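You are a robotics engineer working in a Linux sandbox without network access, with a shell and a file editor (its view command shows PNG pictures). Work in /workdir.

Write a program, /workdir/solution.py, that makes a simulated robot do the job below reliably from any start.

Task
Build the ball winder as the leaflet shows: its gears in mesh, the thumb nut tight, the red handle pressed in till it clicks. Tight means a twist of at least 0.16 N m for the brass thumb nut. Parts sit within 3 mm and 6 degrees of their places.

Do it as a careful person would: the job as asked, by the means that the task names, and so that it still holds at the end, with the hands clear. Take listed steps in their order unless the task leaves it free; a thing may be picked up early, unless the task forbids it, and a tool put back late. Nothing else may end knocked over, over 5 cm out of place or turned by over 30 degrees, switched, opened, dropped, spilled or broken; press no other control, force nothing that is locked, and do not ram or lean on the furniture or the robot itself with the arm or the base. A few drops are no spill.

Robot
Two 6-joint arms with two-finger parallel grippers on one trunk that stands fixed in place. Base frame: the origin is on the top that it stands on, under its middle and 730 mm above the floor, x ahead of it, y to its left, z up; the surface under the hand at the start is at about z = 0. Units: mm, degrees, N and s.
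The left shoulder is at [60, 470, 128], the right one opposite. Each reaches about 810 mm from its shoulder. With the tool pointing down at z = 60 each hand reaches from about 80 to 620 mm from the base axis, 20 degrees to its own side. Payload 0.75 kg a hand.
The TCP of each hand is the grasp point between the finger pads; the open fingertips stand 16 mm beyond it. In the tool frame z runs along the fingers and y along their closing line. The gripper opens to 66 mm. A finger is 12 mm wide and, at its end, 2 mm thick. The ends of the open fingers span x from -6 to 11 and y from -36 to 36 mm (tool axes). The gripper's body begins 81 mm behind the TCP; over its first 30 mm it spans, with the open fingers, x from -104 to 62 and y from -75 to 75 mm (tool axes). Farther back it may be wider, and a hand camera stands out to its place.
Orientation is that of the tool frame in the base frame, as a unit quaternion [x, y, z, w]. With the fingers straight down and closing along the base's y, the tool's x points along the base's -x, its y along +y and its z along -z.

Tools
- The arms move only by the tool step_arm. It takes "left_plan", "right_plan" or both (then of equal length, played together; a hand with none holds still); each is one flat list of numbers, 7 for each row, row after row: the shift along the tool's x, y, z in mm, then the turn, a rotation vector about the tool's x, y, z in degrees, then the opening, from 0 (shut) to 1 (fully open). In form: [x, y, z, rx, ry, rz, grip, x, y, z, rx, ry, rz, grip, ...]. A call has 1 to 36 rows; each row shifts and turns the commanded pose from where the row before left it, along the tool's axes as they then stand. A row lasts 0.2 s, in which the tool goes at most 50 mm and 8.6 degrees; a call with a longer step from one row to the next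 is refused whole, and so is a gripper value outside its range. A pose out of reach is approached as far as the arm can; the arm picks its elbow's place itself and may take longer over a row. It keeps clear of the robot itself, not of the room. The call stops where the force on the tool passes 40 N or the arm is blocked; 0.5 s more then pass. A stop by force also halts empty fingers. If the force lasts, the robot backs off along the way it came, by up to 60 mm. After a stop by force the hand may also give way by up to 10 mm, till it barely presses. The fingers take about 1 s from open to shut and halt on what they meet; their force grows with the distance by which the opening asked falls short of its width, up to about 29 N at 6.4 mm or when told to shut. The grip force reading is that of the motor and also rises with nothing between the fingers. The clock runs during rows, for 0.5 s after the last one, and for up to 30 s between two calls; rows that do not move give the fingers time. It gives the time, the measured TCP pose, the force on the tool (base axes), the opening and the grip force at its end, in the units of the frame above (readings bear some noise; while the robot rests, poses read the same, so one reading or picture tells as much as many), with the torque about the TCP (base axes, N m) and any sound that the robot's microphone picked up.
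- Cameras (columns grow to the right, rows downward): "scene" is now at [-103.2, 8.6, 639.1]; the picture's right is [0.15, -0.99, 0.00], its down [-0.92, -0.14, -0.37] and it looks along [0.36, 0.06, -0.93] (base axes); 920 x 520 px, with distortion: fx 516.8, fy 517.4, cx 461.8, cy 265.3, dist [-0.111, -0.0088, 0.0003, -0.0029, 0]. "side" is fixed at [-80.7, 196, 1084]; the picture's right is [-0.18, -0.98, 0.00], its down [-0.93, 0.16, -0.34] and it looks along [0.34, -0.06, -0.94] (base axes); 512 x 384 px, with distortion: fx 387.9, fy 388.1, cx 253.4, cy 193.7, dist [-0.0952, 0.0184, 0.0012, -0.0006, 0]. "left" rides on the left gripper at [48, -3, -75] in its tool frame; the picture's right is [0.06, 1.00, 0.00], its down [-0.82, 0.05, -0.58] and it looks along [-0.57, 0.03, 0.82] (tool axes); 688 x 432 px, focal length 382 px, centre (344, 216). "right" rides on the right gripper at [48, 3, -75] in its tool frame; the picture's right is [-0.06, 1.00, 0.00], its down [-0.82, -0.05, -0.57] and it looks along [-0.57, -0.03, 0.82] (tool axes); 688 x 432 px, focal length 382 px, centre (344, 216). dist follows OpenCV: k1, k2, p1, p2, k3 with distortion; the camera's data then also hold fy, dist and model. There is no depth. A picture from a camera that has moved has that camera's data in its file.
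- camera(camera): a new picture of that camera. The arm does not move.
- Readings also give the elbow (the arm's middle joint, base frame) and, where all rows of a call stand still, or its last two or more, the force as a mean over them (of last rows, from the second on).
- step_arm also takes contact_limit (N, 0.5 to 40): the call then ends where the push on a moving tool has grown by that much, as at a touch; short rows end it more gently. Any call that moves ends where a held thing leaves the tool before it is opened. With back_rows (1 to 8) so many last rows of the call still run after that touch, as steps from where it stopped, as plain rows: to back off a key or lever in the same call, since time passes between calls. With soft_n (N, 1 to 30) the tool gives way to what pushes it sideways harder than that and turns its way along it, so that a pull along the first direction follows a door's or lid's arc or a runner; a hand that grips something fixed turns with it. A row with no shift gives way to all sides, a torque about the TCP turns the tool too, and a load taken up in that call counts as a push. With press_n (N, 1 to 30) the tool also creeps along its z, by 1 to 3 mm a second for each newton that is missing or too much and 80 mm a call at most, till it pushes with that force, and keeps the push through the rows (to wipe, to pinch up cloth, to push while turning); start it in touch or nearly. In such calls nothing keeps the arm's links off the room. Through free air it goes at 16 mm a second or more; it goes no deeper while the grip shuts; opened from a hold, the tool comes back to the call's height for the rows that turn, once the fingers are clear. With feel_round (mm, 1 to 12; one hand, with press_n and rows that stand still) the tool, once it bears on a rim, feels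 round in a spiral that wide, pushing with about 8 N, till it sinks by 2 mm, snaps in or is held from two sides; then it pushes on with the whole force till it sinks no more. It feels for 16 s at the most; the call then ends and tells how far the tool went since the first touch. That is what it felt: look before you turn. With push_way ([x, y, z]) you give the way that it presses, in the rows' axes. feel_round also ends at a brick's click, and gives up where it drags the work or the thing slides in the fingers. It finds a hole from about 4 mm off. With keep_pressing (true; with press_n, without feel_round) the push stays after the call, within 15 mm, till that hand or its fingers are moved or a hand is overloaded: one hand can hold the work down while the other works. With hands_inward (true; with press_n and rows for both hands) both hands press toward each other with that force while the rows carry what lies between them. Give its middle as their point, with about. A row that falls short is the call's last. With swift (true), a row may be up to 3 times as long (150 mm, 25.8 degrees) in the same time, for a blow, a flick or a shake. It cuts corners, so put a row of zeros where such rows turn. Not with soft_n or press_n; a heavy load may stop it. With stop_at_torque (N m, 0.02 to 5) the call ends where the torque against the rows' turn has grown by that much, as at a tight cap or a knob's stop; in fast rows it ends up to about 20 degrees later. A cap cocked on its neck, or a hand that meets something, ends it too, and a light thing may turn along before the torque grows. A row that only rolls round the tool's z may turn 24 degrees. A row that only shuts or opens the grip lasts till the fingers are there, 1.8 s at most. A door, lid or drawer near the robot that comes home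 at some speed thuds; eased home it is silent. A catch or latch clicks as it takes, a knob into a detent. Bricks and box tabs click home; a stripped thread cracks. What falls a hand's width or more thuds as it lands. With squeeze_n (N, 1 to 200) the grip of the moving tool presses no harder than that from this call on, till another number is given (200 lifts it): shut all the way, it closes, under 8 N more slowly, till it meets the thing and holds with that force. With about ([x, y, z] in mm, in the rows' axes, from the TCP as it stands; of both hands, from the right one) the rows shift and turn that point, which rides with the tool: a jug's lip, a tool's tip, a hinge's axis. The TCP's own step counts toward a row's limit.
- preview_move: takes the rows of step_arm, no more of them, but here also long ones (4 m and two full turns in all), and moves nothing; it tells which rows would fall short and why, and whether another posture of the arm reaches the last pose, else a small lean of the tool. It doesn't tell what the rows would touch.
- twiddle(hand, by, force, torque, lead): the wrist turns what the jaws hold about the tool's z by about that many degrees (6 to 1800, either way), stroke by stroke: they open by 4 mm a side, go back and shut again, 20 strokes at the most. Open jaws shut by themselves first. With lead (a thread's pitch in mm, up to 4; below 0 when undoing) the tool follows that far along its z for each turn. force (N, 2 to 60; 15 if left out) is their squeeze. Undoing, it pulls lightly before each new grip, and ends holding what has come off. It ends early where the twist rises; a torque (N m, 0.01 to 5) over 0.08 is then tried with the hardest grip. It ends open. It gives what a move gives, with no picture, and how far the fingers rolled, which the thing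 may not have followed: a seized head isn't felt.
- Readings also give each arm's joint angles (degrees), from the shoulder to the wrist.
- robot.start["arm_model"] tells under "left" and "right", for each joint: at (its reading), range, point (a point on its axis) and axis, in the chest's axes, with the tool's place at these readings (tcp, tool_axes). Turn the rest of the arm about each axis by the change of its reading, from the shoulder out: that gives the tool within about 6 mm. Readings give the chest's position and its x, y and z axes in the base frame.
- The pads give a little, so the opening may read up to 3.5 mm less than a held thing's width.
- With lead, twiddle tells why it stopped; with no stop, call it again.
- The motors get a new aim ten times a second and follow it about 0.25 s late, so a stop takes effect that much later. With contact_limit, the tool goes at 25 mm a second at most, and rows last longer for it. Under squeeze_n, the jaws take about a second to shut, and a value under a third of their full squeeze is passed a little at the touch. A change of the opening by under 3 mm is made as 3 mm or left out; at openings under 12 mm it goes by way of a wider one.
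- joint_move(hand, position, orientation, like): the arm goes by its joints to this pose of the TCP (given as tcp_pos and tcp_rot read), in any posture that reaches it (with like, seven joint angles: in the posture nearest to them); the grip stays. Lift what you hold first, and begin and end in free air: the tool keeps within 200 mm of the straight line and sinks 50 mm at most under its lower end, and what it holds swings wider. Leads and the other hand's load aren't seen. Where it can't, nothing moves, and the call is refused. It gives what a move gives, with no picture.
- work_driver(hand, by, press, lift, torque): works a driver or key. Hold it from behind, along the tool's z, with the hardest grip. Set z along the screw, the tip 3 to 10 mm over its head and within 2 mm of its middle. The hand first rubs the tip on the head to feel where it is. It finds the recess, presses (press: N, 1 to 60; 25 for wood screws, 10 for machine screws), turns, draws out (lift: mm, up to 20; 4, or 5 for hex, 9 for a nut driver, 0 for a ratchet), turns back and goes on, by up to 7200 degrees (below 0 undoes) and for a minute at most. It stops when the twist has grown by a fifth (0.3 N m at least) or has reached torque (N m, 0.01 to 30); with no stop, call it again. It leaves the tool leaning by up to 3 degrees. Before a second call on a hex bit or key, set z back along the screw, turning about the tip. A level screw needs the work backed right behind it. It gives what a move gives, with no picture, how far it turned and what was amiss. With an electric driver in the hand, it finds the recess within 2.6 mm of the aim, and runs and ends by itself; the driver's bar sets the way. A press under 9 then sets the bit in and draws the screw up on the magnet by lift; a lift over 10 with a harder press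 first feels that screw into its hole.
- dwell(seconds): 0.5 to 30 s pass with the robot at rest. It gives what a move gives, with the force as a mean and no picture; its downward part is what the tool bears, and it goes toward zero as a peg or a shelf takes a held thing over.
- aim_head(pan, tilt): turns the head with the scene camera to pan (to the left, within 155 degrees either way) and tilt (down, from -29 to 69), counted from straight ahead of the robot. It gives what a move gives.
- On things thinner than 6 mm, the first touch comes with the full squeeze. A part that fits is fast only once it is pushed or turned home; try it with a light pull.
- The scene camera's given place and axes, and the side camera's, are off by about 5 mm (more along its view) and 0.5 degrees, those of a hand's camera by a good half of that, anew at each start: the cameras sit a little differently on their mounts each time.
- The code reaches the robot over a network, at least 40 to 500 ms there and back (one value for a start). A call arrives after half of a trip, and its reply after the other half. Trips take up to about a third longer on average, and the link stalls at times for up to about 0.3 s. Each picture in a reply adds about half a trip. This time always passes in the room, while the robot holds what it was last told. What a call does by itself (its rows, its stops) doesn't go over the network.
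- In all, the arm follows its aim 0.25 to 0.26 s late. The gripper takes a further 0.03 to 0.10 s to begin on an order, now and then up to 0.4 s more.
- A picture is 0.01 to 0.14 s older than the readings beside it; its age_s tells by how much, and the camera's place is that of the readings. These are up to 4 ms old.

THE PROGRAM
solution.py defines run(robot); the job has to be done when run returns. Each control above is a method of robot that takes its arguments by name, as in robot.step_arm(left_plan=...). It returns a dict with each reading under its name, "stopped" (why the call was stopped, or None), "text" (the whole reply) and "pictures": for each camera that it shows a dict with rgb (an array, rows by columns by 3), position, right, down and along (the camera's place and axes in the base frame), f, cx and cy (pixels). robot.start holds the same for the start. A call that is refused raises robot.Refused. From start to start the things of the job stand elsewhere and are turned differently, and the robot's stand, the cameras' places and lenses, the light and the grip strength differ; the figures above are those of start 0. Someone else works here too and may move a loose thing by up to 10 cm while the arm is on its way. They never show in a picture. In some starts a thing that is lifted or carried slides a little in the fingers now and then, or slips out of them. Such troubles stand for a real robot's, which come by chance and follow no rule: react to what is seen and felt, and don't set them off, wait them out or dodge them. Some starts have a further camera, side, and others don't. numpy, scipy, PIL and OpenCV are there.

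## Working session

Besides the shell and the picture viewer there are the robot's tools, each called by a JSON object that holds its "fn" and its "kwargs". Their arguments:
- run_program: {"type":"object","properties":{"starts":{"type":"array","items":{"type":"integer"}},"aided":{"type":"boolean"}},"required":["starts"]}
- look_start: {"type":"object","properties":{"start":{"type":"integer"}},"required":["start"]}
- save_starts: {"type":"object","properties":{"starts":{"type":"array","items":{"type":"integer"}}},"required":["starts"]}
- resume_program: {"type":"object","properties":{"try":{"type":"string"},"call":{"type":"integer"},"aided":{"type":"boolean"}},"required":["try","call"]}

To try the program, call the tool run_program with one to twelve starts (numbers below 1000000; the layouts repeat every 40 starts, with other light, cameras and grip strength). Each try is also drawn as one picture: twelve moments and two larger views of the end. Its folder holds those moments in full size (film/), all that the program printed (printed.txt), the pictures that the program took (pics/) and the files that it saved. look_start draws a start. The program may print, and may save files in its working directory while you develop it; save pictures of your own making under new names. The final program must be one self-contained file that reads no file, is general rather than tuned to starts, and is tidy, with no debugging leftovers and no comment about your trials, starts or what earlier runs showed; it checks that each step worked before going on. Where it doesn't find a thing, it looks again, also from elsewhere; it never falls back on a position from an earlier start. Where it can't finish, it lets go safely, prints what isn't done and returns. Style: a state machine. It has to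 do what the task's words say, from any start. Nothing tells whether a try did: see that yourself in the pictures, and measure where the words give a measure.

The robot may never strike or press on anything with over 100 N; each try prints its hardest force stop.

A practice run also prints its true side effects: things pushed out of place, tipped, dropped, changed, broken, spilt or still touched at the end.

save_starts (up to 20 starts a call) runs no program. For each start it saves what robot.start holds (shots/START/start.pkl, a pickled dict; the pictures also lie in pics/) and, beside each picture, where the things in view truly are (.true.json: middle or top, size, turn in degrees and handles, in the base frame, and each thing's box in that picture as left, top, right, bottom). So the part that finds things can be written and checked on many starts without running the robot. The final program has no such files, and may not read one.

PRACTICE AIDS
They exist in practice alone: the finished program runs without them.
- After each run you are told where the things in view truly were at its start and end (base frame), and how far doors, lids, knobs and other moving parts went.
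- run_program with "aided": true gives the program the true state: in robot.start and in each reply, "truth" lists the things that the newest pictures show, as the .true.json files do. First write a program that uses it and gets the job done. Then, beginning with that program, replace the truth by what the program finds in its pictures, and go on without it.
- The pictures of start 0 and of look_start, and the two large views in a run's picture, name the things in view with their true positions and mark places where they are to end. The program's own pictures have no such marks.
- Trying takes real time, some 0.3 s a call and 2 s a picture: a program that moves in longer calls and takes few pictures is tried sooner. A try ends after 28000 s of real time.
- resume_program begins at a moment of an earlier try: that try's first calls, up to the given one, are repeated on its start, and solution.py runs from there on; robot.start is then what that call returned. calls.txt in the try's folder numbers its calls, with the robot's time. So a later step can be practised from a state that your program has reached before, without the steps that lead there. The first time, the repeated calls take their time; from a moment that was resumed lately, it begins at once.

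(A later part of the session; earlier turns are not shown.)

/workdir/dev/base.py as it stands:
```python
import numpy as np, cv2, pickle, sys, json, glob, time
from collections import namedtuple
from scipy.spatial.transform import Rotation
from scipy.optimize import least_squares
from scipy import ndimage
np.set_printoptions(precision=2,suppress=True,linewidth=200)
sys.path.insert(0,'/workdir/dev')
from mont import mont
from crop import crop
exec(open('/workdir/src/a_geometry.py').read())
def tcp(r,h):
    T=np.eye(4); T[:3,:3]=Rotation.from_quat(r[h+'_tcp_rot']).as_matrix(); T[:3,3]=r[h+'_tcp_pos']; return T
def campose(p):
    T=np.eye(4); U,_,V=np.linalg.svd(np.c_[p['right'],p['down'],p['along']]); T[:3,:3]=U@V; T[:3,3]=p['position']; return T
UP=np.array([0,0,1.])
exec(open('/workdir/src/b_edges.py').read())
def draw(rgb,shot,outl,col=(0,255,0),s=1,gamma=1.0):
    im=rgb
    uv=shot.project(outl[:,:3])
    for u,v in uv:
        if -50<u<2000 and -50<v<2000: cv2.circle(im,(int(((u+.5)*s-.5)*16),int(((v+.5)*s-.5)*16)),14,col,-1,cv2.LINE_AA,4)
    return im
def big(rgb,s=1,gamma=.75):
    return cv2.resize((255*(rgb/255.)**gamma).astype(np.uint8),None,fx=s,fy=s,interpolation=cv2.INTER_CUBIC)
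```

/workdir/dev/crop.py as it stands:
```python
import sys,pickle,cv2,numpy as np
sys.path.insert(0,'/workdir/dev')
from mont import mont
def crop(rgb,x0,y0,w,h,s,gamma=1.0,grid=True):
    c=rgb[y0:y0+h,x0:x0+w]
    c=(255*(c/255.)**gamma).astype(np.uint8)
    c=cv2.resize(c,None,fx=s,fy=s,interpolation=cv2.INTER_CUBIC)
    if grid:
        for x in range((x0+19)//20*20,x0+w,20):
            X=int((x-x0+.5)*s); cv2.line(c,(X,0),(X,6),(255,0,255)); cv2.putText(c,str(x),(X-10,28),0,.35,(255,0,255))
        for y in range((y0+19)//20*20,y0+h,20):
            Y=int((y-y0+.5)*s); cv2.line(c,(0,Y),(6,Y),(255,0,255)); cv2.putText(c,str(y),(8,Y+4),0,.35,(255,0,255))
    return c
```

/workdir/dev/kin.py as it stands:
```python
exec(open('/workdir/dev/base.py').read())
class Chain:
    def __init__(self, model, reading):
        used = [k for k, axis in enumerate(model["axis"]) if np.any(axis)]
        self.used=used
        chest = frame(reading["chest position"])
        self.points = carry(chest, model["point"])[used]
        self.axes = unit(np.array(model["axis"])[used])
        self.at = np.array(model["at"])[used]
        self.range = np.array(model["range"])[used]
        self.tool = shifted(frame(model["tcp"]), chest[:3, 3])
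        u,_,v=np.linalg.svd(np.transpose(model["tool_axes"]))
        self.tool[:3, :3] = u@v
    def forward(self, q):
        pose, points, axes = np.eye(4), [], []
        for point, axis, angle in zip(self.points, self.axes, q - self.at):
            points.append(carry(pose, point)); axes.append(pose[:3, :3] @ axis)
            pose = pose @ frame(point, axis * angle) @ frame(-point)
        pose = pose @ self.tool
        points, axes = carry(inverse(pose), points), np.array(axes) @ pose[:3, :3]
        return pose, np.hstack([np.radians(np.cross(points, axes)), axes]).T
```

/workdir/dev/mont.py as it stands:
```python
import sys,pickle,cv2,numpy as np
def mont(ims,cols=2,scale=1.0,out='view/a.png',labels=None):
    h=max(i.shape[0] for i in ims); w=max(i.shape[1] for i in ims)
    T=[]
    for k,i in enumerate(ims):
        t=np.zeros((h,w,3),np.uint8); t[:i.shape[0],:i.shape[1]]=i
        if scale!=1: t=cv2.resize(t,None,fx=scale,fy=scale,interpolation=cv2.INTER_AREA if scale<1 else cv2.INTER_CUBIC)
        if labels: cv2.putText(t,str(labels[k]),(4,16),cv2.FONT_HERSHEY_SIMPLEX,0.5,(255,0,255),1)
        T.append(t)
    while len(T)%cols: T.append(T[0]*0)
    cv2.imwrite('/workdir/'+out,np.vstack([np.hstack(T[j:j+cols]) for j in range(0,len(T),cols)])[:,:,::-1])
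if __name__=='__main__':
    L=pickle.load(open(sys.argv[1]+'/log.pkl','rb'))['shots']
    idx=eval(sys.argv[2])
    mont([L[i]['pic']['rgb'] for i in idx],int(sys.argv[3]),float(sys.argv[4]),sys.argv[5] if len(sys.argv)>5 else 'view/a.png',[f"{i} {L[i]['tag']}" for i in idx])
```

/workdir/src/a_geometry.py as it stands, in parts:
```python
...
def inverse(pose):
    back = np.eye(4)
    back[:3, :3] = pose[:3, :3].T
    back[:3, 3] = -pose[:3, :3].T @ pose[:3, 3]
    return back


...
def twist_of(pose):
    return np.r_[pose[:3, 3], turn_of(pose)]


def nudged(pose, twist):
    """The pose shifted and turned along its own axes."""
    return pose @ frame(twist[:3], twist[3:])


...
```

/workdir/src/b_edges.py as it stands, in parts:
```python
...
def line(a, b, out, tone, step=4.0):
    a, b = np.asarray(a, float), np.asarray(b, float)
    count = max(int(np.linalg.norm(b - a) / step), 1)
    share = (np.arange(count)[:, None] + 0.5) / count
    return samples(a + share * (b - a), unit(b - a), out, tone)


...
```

```bash
cd /workdir && python -c "import matplotlib; print(matplotlib.__version__)"; cat > dev/an_hyst.py <<'EOF'
exec(open('/workdir/dev/kin.py').read())
ims=[]
for s in (1,2,3):
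    L=pickle.load(open(f'runs/006_start{s}/log.pkl','rb')); h='right'
    G=[g for g in L['log'] if g[0]!='camera']
    C=Chain(L['model'][h],G[0][2]); r0=G[4][2]
    cmd=np.eye(4); cmd[:3,3]=G[4][3][h][0]; cmd[:3,:3]=Rotation.from_quat(G[4][3][h][1]).as_matrix()
    T0=cmd.copy(); J=C.forward(np.array(r0[h+'_joint angles'])[C.used])[1]
    print('start',s,r0[h+'_joint angles']); out=[]
    for n,k,r,c in G[4:]:
        if r is not r0 and n=='step_arm':
            for row in np.reshape(k['right_plan'],(-1,7)): cmd=nudged(cmd,row[:6])
        qc=np.linalg.solve(J,twist_of(inverse(T0)@cmd)); qm=np.linalg.solve(J,twist_of(inverse(T0)@tcp(r,h)))
        out.append((qc,qm))
        if s==1 or len(out)>45 or n=='dwell': print(n[:5],r['t'],qc,qm-qc,r[h+'_tcp_pos'],r.get(h+'_mean force'))
    row=[]
    for j in range(6):
        im=np.full((300,300,3),255,np.uint8); sc=120/max(abs(o[0][j]) for o in out)
        P=np.array([[150+o[0][j]*sc,150-o[1][j]*sc] for o in out[:45]]).astype(np.int32)
        cv2.line(im,(0,300),(300,0),(200,200,200)); cv2.polylines(im,[P],False,(0,0,255))
        for p in P: cv2.circle(im,tuple(p),2,(0,0,0))
        ims.append(im)
mont(ims,6)
EOF
python dev/an_hyst.py
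```

```text
start 1 [79.8, 24.3, 0.0, 75.5, -0.8, 80.8, 0.3]
step_ 11.4 [ 0.  0.  0. -0.  0.  0.] [ 0.08 -0.73  1.92 -0.87 -0.61  0.63] [146.2, -6.5, 126.1] [-2.28, -14.94, -2.74]
step_ 12.7 [ 0.15  0.15 -0.2   0.4   0.4   0.4 ] [-0.06 -0.37  1.19 -0.69 -0.62  0.3 ] [144.6, -3.5, 126.7] None
step_ 14.0 [ 0.3   0.3  -0.41  0.8   0.81  0.8 ] [-0.08 -0.31  1.22 -0.8  -0.55 -0.18] [142.4, -4.0, 125.9] None
step_ 15.2 [ 0.45  0.46 -0.62  1.2   1.22  1.2 ] [-0.11 -0.35  1.13 -0.64 -0.65 -0.07] [139.6, -3.3, 126.5] None
step_ 17.1 [ 0.6   0.61 -0.84  1.6   1.63  1.6 ] [-0.04 -0.12  0.9  -0.91 -0.49  0.15] [137.3, -2.9, 125.7] None
step_ 18.3 [ 0.75  0.77 -1.07  2.    2.05  2.  ] [ 0.01  0.06  0.53 -1.09 -0.22  0.32] [135.0, -2.3, 126.1] None
step_ 19.5 [ 0.91  0.93 -1.31  2.4   2.48  2.41] [ 0.04 -0.1   0.71 -1.01 -0.39 -0.07] [131.8, -2.4, 126.4] None
dwell 23.8 [ 0.91  0.93 -1.31  2.4   2.48  2.41] [ 0.05 -0.11  0.7  -1.01 -0.37 -0.06] [131.7, -2.4, 126.5] [-1.92, -15.4, -3.92]
dwell 34.7 [ 0.91  0.93 -1.31  2.4   2.48  2.41] [ 0.05 -0.11  0.7  -1.01 -0.37 -0.06] [131.7, -2.4, 126.5] [-1.72, -15.35, -3.96]
step_ 35.9 [ 0.75  0.77 -1.07  2.    2.05  2.  ] [ 0.2   0.03  0.49 -0.61  0.05  0.34] [131.7, -2.5, 126.5] None
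step_ 37.1 [ 0.6   0.61 -0.83  1.6   1.62  1.6 ] [ 0.19  0.25  0.15 -0.29  0.42  0.27] [133.4, -2.2, 126.5] None
step_ 38.4 [ 0.45  0.45 -0.6   1.2   1.2   1.2 ] [ 0.24  0.4  -0.05 -0.42  0.21  0.56] [136.4, -0.6, 126.4] None
step_ 40.2 [ 0.3   0.29 -0.38  0.8   0.78  0.8 ] [ 0.22  0.55  0.04 -0.56 -0.12  0.4 ] [139.8, 0.1, 124.9] None
step_ 41.5 [ 0.15  0.14 -0.16  0.4   0.37  0.4 ] [ 0.14  0.73 -0.21 -0.16  0.29  0.57] [141.7, -0.1, 124.8] None
step_ 42.7 [-0.   -0.01  0.04 -0.   -0.03 -0.  ] [ 0.2   0.8  -0.29 -0.47  0.19  0.51] [145.0, 0.6, 124.8] None
step_ 44.3 [-0.15 -0.16  0.24 -0.4  -0.43 -0.4 ] [ 0.31  0.91  0.12 -0.64 -0.11  0.4 ] [147.2, 0.0, 122.0] None
step_ 45.5 [-0.3  -0.31  0.44 -0.8  -0.83 -0.8 ] [ 0.24  1.13 -0.17 -0.66  0.36  0.16] [150.4, -0.4, 121.9] None
step_ 46.8 [-0.45 -0.46  0.62 -1.2  -1.22 -1.2 ] [ 0.16  1.26 -0.34 -0.39  0.4   0.43] [152.9, 0.3, 121.9] None
step_ 48.5 [-0.6 -0.6  0.8 -1.6 -1.6 -1.6] [ 0.18  1.4  -0.02 -0.47  0.1   0.3 ] [155.6, 0.1, 119.4] None
step_ 49.7 [-0.75 -0.74  0.97 -2.   -1.98 -2.  ] [ 0.27  1.61 -0.26 -0.72  0.25  0.42] [158.4, 0.7, 119.1] None
step_ 51.0 [-0.89 -0.88  1.14 -2.4  -2.35 -2.39] [ 0.19  1.72 -0.46 -0.32  0.69  0.42] [160.3, 0.3, 119.5] None
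dwell 55.2 [-0.89 -0.88  1.14 -2.4  -2.35 -2.39] [ 0.19  1.72 -0.46 -0.32  0.69  0.42] [160.3, 0.3, 119.5] [0.9, 7.58, -0.23]
dwell 66.0 [-0.89 -0.88  1.14 -2.4  -2.35 -2.39] [ 0.17  1.73 -0.46 -0.32  0.69  0.41] [160.4, 0.3, 119.5] [0.82, 7.57, -0.36]
step_ 67.2 [-0.75 -0.74  0.98 -2.   -1.98 -2.  ] [ 0.04  1.59 -0.3  -0.72  0.32  0.02] [160.3, 0.3, 119.5] None
step_ 68.4 [-0.6  -0.6   0.82 -1.6  -1.61 -1.6 ] [-0.01  1.44 -0.09 -1.12 -0.09  0.21] [159.5, 0.4, 119.3] None
step_ 69.7 [-0.45 -0.46  0.64 -1.2  -1.23 -1.2 ] [ 0.    1.26  0.17 -0.81 -0.06 -0.14] [155.5, -0.8, 119.2] None
step_ 71.5 [-0.3  -0.32  0.47 -0.8  -0.85 -0.8 ] [-0.14  1.1   0.36 -0.66 -0.16 -0.21] [153.4, -1.5, 119.2] None
step_ 72.7 [-0.16 -0.17  0.28 -0.4  -0.46 -0.41] [-0.08  0.98  0.48 -0.67 -0.22  0.02] [150.2, -1.8, 119.4] None
step_ 73.9 [-0.01 -0.02  0.09 -0.   -0.06 -0.01] [-0.01  0.76  0.81 -0.75 -0.49  0.11] [147.2, -2.3, 119.3] None
step_ 75.6 [ 0.14  0.13 -0.11  0.4   0.34  0.39] [-0.04  0.66  0.94 -0.84 -0.68  0.35] [145.1, -2.4, 119.3] None
step_ 76.8 [ 0.29  0.28 -0.32  0.8   0.74  0.79] [ 0.02  0.48  0.75 -1.02 -0.23  0.12] [142.5, -3.2, 121.6] None
step_ 78.0 [ 0.45  0.43 -0.53  1.2   1.15  1.2 ] [-0.04  0.39  0.83 -1.02 -0.46  0.06] [140.4, -2.9, 121.8] None
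step_ 79.7 [ 0.6   0.59 -0.76  1.6   1.57  1.6 ] [ 0.04  0.24  0.45 -1.01 -0.17  0.23] [137.2, -2.2, 124.8] None
step_ 81.0 [ 0.75  0.75 -0.99  2.    1.99  2.  ] [-0.05  0.05  0.62 -0.84 -0.37  0.21] [134.7, -2.3, 125.4] None
step_ 82.2 [ 0.9   0.91 -1.22  2.4   2.42  2.4 ] [-0.08  0.13  0.4  -1.04  0.01 -0.19] [132.9, -2.8, 125.8] None
dwell 86.6 [ 0.9   0.91 -1.22  2.4   2.42  2.4 ] [-0.04  0.15  0.33 -1.04  0.06 -0.15] [132.6, -2.6, 126.0] [-2.33, -17.77, -4.61]
dwell 97.5 [ 0.9   0.91 -1.22  2.4   2.42  2.4 ] [-0.04  0.15  0.33 -1.04  0.06 -0.15] [132.6, -2.6, 126.0] [-2.26, -17.65, -4.47]
step_ 98.7 [ 0.75  0.74 -0.98  2.    1.98  2.  ] [ 0.12  0.31  0.08 -0.7   0.26  0.27] [132.9, -1.8, 126.1] None
step_ 99.9 [ 0.6   0.58 -0.74  1.6   1.56  1.6 ] [ 0.2   0.42 -0.04 -0.53  0.35  0.23] [134.3, -1.4, 125.9] None
step_ 101.2 [ 0.44  0.43 -0.51  1.2   1.14  1.19] [ 0.33  0.59 -0.26 -0.66  0.13  0.61] [136.7, 0.4, 125.7] None
step_ 103.0 [ 0.29  0.27 -0.29  0.8   0.72  0.79] [ 0.18  0.82 -0.24 -0.34  0.14  0.32] [139.4, 0.3, 123.8] None
step_ 104.2 [ 0.14  0.12 -0.08  0.4   0.31  0.39] [ 0.23  0.95 -0.34 -0.42  0.26  0.3 ] [141.9, 0.4, 123.4] None
step_ 105.5 [-0.01 -0.04  0.13 -0.   -0.09 -0.01] [ 0.2   1.1  -0.41 -0.57  0.24  0.69] [145.4, 0.7, 122.7] None
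dwell 109.7 [-0.01 -0.04  0.13 -0.   -0.09 -0.01] [ 0.2   1.1  -0.41 -0.57  0.24  0.69] [145.4, 0.7, 122.7] [1.47, 11.69, 4.12]
dwell 120.6 [-0.01 -0.04  0.13 -0.   -0.09 -0.01] [ 0.19  1.11 -0.4  -0.57  0.23  0.68] [145.5, 0.7, 122.6] [1.28, 11.37, 4.14]
step_ 121.8 [-0.91 -0.94  1.33 -2.4  -2.49 -2.41] [ 0.18  2.06 -0.64 -0.48  0.52  0.44] [161.2, 1.2, 117.1] None
step_ 123.0 [-0.03 -0.11  0.39 -0.   -0.28 -0.03] [-0.08  1.12  0.55 -0.79 -0.11 -0.12] [148.0, -3.2, 116.8] None
step_ 126.3 [-0.12 -0.47  1.69 -0.   -1.22 -0.11] [ 0.21  1.45  0.39 -0.86 -0.36  0.19] [146.4, -3.7, 111.2] None
step_ 128.1 [0.78 0.43 0.49 2.4  1.18 2.29] [-0.14  0.59  0.8  -1.01 -0.28  0.17] [133.5, -6.8, 115.0] None
step_ 129.3 [-0.14 -0.54  1.96 -0.   -1.41 -0.12] [ 0.14  1.56 -0.28 -0.54  0.22  0.22] [146.1, -3.3, 113.0] None
step_ 132.6 [-0.23 -0.91  3.26 -0.01 -2.35 -0.2 ] [ 0.2   1.89 -0.05 -0.8  -0.12  0.33] [146.8, -5.6, 105.3] None
step_ 134.3 [-1.13 -1.81  4.46 -2.41 -4.75 -2.6 ] [ 0.36  2.27 -0.44 -0.75  0.33  0.34] [161.3, -4.8, 105.3] None
step_ 135.6 [-0.26 -0.98  3.51 -0.01 -2.54 -0.22] [-0.03  1.46  0.52 -0.81 -0.25  0.03] [148.4, -8.4, 105.2] None
step_ 138.8 [-0.35 -1.34  4.82 -0.01 -3.48 -0.3 ] [ 0.21  1.73  0.01 -0.73  0.07  0.42] [146.7, -9.4, 101.8] None
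step_ 140.5 [ 0.55 -0.44  3.62  2.39 -1.08  2.1 ] [ 0.07  0.79  1.13 -1.04 -0.48  0.56] [132.4, -13.1, 102.7] None
step_ 141.7 [-0.37 -1.42  5.08 -0.01 -3.67 -0.31] [ 0.39  1.76  0.11 -0.59  0.28  0.74] [144.6, -10.7, 100.3] None
step_ 144.9 [-0.46 -1.78  6.38 -0.02 -4.61 -0.39] [ 0.07  1.86  0.22 -0.73 -0.26  0.44] [148.2, -12.3, 95.2] None
start 2 [79.7, 24.4, 0.0, 73.8, -0.4, 81.4, 0.0]
dwell 22.4 [ 0.91  0.93 -1.31  2.4   2.48  2.41] [-0.06 -0.47  0.34 -0.75 -0.2  -0.2 ] [131.8, -1.5, 131.2] [-2.13, -16.87, -4.37]
dwell 33.2 [ 0.91  0.93 -1.31  2.4   2.48  2.41] [-0.06 -0.47  0.33 -0.75 -0.19 -0.2 ] [131.8, -1.5, 131.3] [-2.24, -16.77, -4.25]
dwell 53.5 [-0.89 -0.88  1.14 -2.4  -2.35 -2.39] [ 0.18  1.33 -0.15 -0.23 -0.05  0.52] [160.4, 1.5, 121.1] [2.49, 16.58, 2.2]
dwell 64.3 [-0.89 -0.88  1.14 -2.4  -2.35 -2.39] [ 0.18  1.33 -0.15 -0.23 -0.05  0.52] [160.4, 1.5, 121.1] [2.59, 16.5, 2.27]
dwell 84.5 [ 0.9   0.91 -1.22  2.4   2.42  2.4 ] [-0.09 -0.38  0.48 -0.75 -0.43  0.02] [132.1, -1.5, 129.5] [-2.16, -16.19, -4.47]
dwell 95.3 [ 0.9   0.91 -1.22  2.4   2.42  2.4 ] [-0.08 -0.38  0.49 -0.75 -0.43  0.03] [132.0, -1.5, 129.5] [-2.15, -16.03, -4.28]
dwell 107.3 [-0.01 -0.04  0.13 -0.   -0.1  -0.01] [ 0.2   0.51 -0.2  -0.61  0.04  0.27] [145.6, 0.4, 126.4] [0.95, 7.65, 2.71]
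dwell 118.1 [-0.01 -0.04  0.13 -0.   -0.1  -0.01] [ 0.2   0.51 -0.2  -0.61  0.04  0.27] [145.6, 0.4, 126.4] [1.08, 7.64, 2.66]
step_ 119.3 [-0.91 -0.94  1.33 -2.4  -2.5  -2.41] [ 0.2   1.46 -0.4  -0.41  0.23  0.16] [160.9, 1.2, 120.8] None
step_ 120.5 [-0.03 -0.11  0.39 -0.   -0.29 -0.03] [-0.14  0.64  0.51 -0.57 -0.22  0.1 ] [147.9, -2.6, 120.9] None
step_ 123.7 [-0.12 -0.47  1.72 -0.   -1.25 -0.12] [ 0.15  0.97 -0.07 -0.73 -0.15  0.4 ] [146.8, -2.5, 117.3] None
step_ 125.4 [0.78 0.43 0.52 2.4  1.15 2.28] [ 0.07  0.13  0.23 -0.97 -0.06  0.05] [132.0, -4.8, 121.5] None
step_ 126.6 [-0.14 -0.55  1.99 -0.   -1.44 -0.13] [ 0.26  0.97 -0.25 -0.49  0.14  0.32] [145.1, -2.9, 117.5] None
step_ 129.8 [-0.24 -0.91  3.31 -0.   -2.4  -0.22] [ 0.21  1.4  -0.05 -0.61 -0.09  0.29] [146.2, -5.5, 109.1] None
step_ 131.4 [-1.14 -1.81  4.51 -2.4  -4.8  -2.62] [ 0.18  1.65 -0.18 -0.43  0.14  0.39] [161.9, -5.3, 108.9] None
step_ 132.6 [-0.26 -0.98  3.57 -0.   -2.59 -0.24] [-0.1   0.83  0.76 -0.66 -0.59 -0.08] [148.7, -8.2, 108.8] None
step_ 135.9 [-0.35 -1.35  4.9  -0.   -3.55 -0.33] [ 0.17  1.21 -0.06 -0.52  0.03  0.16] [146.6, -8.8, 106.1] None
step_ 137.5 [ 0.55 -0.45  3.7   2.4  -1.15  2.07] [ 0.04  0.39  0.31 -0.75 -0.13  0.15] [132.2, -10.6, 109.8] None
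step_ 138.7 [-0.37 -1.43  5.17 -0.   -3.74 -0.34] [ 0.23  1.27 -0.41 -0.35  0.34  0.1 ] [145.7, -8.7, 106.7] None
step_ 141.9 [-0.46 -1.79  6.49 -0.   -4.7  -0.43] [ 0.11  1.52 -0.14 -0.46  0.05  0.17] [147.3, -11.5, 99.4] None
start 3 [79.4, 24.3, 0.0, 74.8, -0.5, 80.8, 0.0]
dwell 19.9 [ 0.91  0.93 -1.31  2.4   2.48  2.41] [-0.21 -0.55  0.67 -0.82 -0.54  0.05] [133.3, -2.0, 130.2] [-1.73, -13.35, -2.91]
dwell 30.5 [ 0.91  0.93 -1.31  2.4   2.48  2.41] [-0.21 -0.55  0.67 -0.82 -0.54  0.05] [133.3, -2.0, 130.2] [-1.64, -13.27, -2.79]
dwell 47.5 [-0.89 -0.88  1.14 -2.4  -2.35 -2.39] [ 0.34  1.51  0.   -0.44  0.1   0.42] [159.6, 0.4, 118.9] [1.04, 9.26, -0.53]
dwell 58.1 [-0.89 -0.88  1.14 -2.4  -2.35 -2.39] [ 0.34  1.51  0.   -0.44  0.1   0.42] [159.6, 0.4, 118.9] [0.99, 9.29, -0.39]
dwell 75.2 [ 0.9   0.91 -1.22  2.4   2.42  2.4 ] [-0.09 -0.28  0.33 -0.76 -0.21  0.16] [132.2, -1.6, 129.5] [-2.06, -15.62, -3.75]
dwell 85.8 [ 0.9   0.91 -1.22  2.4   2.42  2.4 ] [-0.09 -0.29  0.32 -0.76 -0.19  0.16] [132.2, -1.6, 129.6] [-2.0, -15.58, -3.59]
dwell 96.1 [-0.01 -0.04  0.13 -0.   -0.1  -0.01] [ 0.23  0.69 -0.45 -0.58  0.7   0.14] [145.0, -0.7, 126.3] [-0.28, 2.24, 1.62]
dwell 106.7 [-0.01 -0.04  0.13 -0.   -0.1  -0.01] [ 0.23  0.69 -0.45 -0.58  0.7   0.14] [145.0, -0.7, 126.3] [-0.14, 2.42, 1.54]
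step_ 107.8 [-0.91 -0.94  1.33 -2.4  -2.5  -2.41] [ 0.25  1.58 -0.53 -0.44  0.56  0.33] [160.5, 0.6, 120.5] None
step_ 108.8 [-0.03 -0.11  0.39 -0.   -0.29 -0.03] [-0.02  0.84  0.07 -0.92  0.15  0.2 ] [148.2, -2.1, 121.5] None
step_ 111.8 [-0.13 -0.47  1.7  -0.   -1.24 -0.11] [ 0.06  1.16 -0.61 -0.49  0.3   0.13] [146.8, -1.8, 118.6] None
step_ 113.1 [0.77 0.43 0.5  2.4  1.16 2.29] [-0.16  0.24  0.57 -0.89 -0.42 -0.2 ] [133.5, -5.3, 118.9] None
step_ 114.1 [-0.14 -0.54  1.97 -0.   -1.43 -0.13] [ 0.29  1.15 -0.29 -0.61  0.39  0.69] [145.1, -3.7, 116.3] None
step_ 117.2 [-0.24 -0.9   3.28 -0.   -2.38 -0.21] [ 0.06  1.53  0.15 -0.63 -0.1   0.4 ] [147.3, -6.7, 107.1] None
step_ 118.4 [-1.14 -1.8   4.48 -2.4  -4.78 -2.61] [ 0.19  1.87 -0.25 -0.31  0.32  0.26] [161.2, -5.7, 107.5] None
step_ 119.5 [-0.26 -0.97  3.54 -0.   -2.57 -0.23] [-0.13  1.03  0.29 -0.68 -0.16  0.05] [149.1, -7.9, 109.7] None
step_ 122.5 [-0.35 -1.33  4.85 -0.   -3.52 -0.32] [ 0.11  1.34 -0.43 -0.52  0.27  0.34] [147.2, -8.3, 107.1] None
step_ 123.7 [ 0.55 -0.43  3.65  2.4  -1.12  2.08] [-0.19  0.5   0.54 -0.75 -0.31  0.07] [134.0, -11.4, 107.8] None
step_ 124.8 [-0.37 -1.41  5.12 -0.   -3.71 -0.34] [ 0.19  1.39 -0.68 -0.37  0.64  0.4 ] [146.0, -8.8, 107.2] None
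step_ 127.8 [-0.46 -1.77  6.43 -0.01 -4.66 -0.42] [ 0.19  1.6   0.1  -0.72 -0.06  0.3 ] [147.3, -12.4, 97.6] NoneTraceback (most recent call last):
  File "<string>", line 1, in <module>
    import matplotlib; print(matplotlib.__version__)
    ^^^^^^^^^^^^^^^^^
ModuleNotFoundError: No module named 'matplotlib'
```

View /workdir/view/a.png

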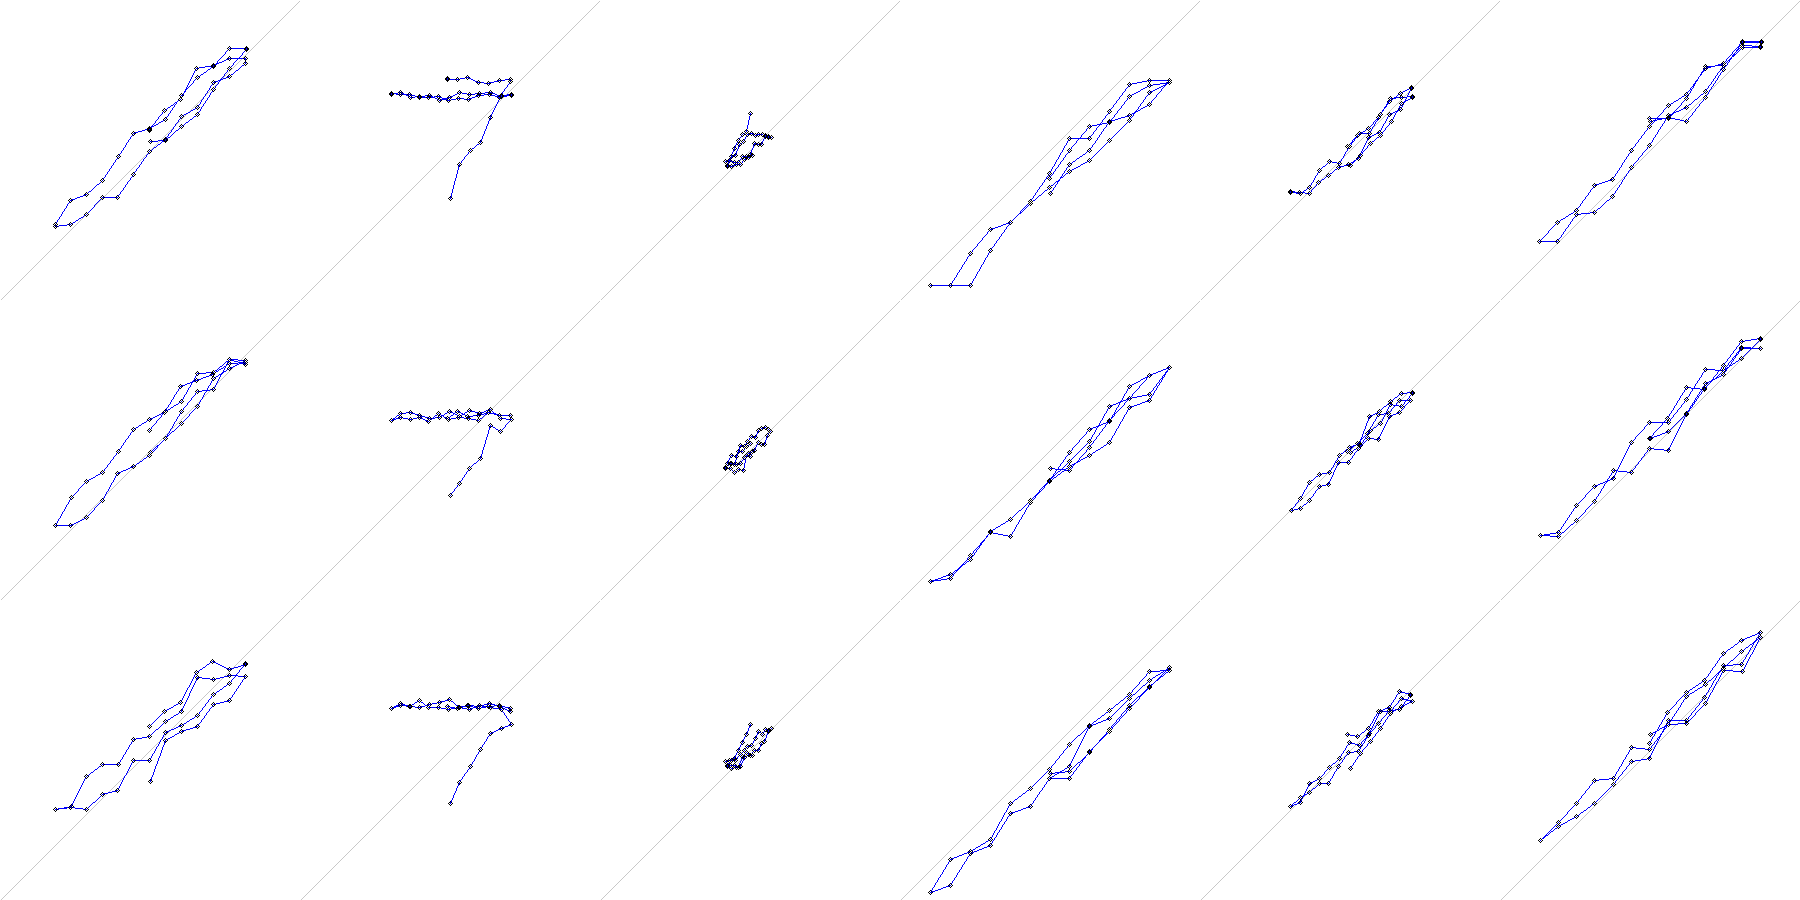

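```bash
cd /workdir && python -c "
exec(open('dev/base.py').read())
names,x,ims=pickle.load(open('dev/kit.pkl','rb'))
print(' '.join(f'{n}={v:.2f}' for n,v in zip(names,x)))
L=pickle.load(open('runs/004_start0/log.pkl','rb'))['shots']; M=pickle.load(open('runs/005_start0/log.pkl','rb'))['shots']
mont([big(M[22]['pic']['rgb']),big(M[23]['pic']['rgb']),big(M[24]['pic']['rgb']),big(L[24]['pic']['rgb']),big(L[14]['pic']['rgb']),big(L[15]['pic']['rgb'])],3)
"
```

```text
zb=36.94 mx=110.93 my=295.78 ys=69.93 yg=27.68 yw=-49.65 yh=144.98 rw=9.16 hw=1.32 rh=4.18 hx=250.10 hy=244.96 ha=16.16 hb=41.19 hz=26.54 h2=219.97 r2=4.48 ts=89.72 tg=59.73 tw=82.27 g_t=11.98 g_rr=20.22 g_rt=27.49 g_w0=2.83 g_w1=2.69 g_w2=1.00 g_r1=23.95 g_hub=10.98 g_top=22.06 g_bore=4.08 g_x=257.79 g_y=-144.89 g_a=77.77 w_t=12.25 w_rr=48.05 w_rt=55.10 w_w0=2.96 w_w1=2.42 w_w2=0.83 w_r1=51.93 w_hub=13.94 w_top=30.12 w_bore=4.13 w_x=149.83 w_y=-204.69 w_a=-90.06 w_hr=36.92 w_hole=4.28 n_x=233.89 n_y=-64.25 n_r=13.45 n_top=13.84 n_bore=3.37 s_x=123.98 s_y=282.45 s_r=44.15 s_z=31.71 s_cr=19.66 s_top=115.28 s_cr2=19.66 s_z2=115.27 s_tube=18.00
```

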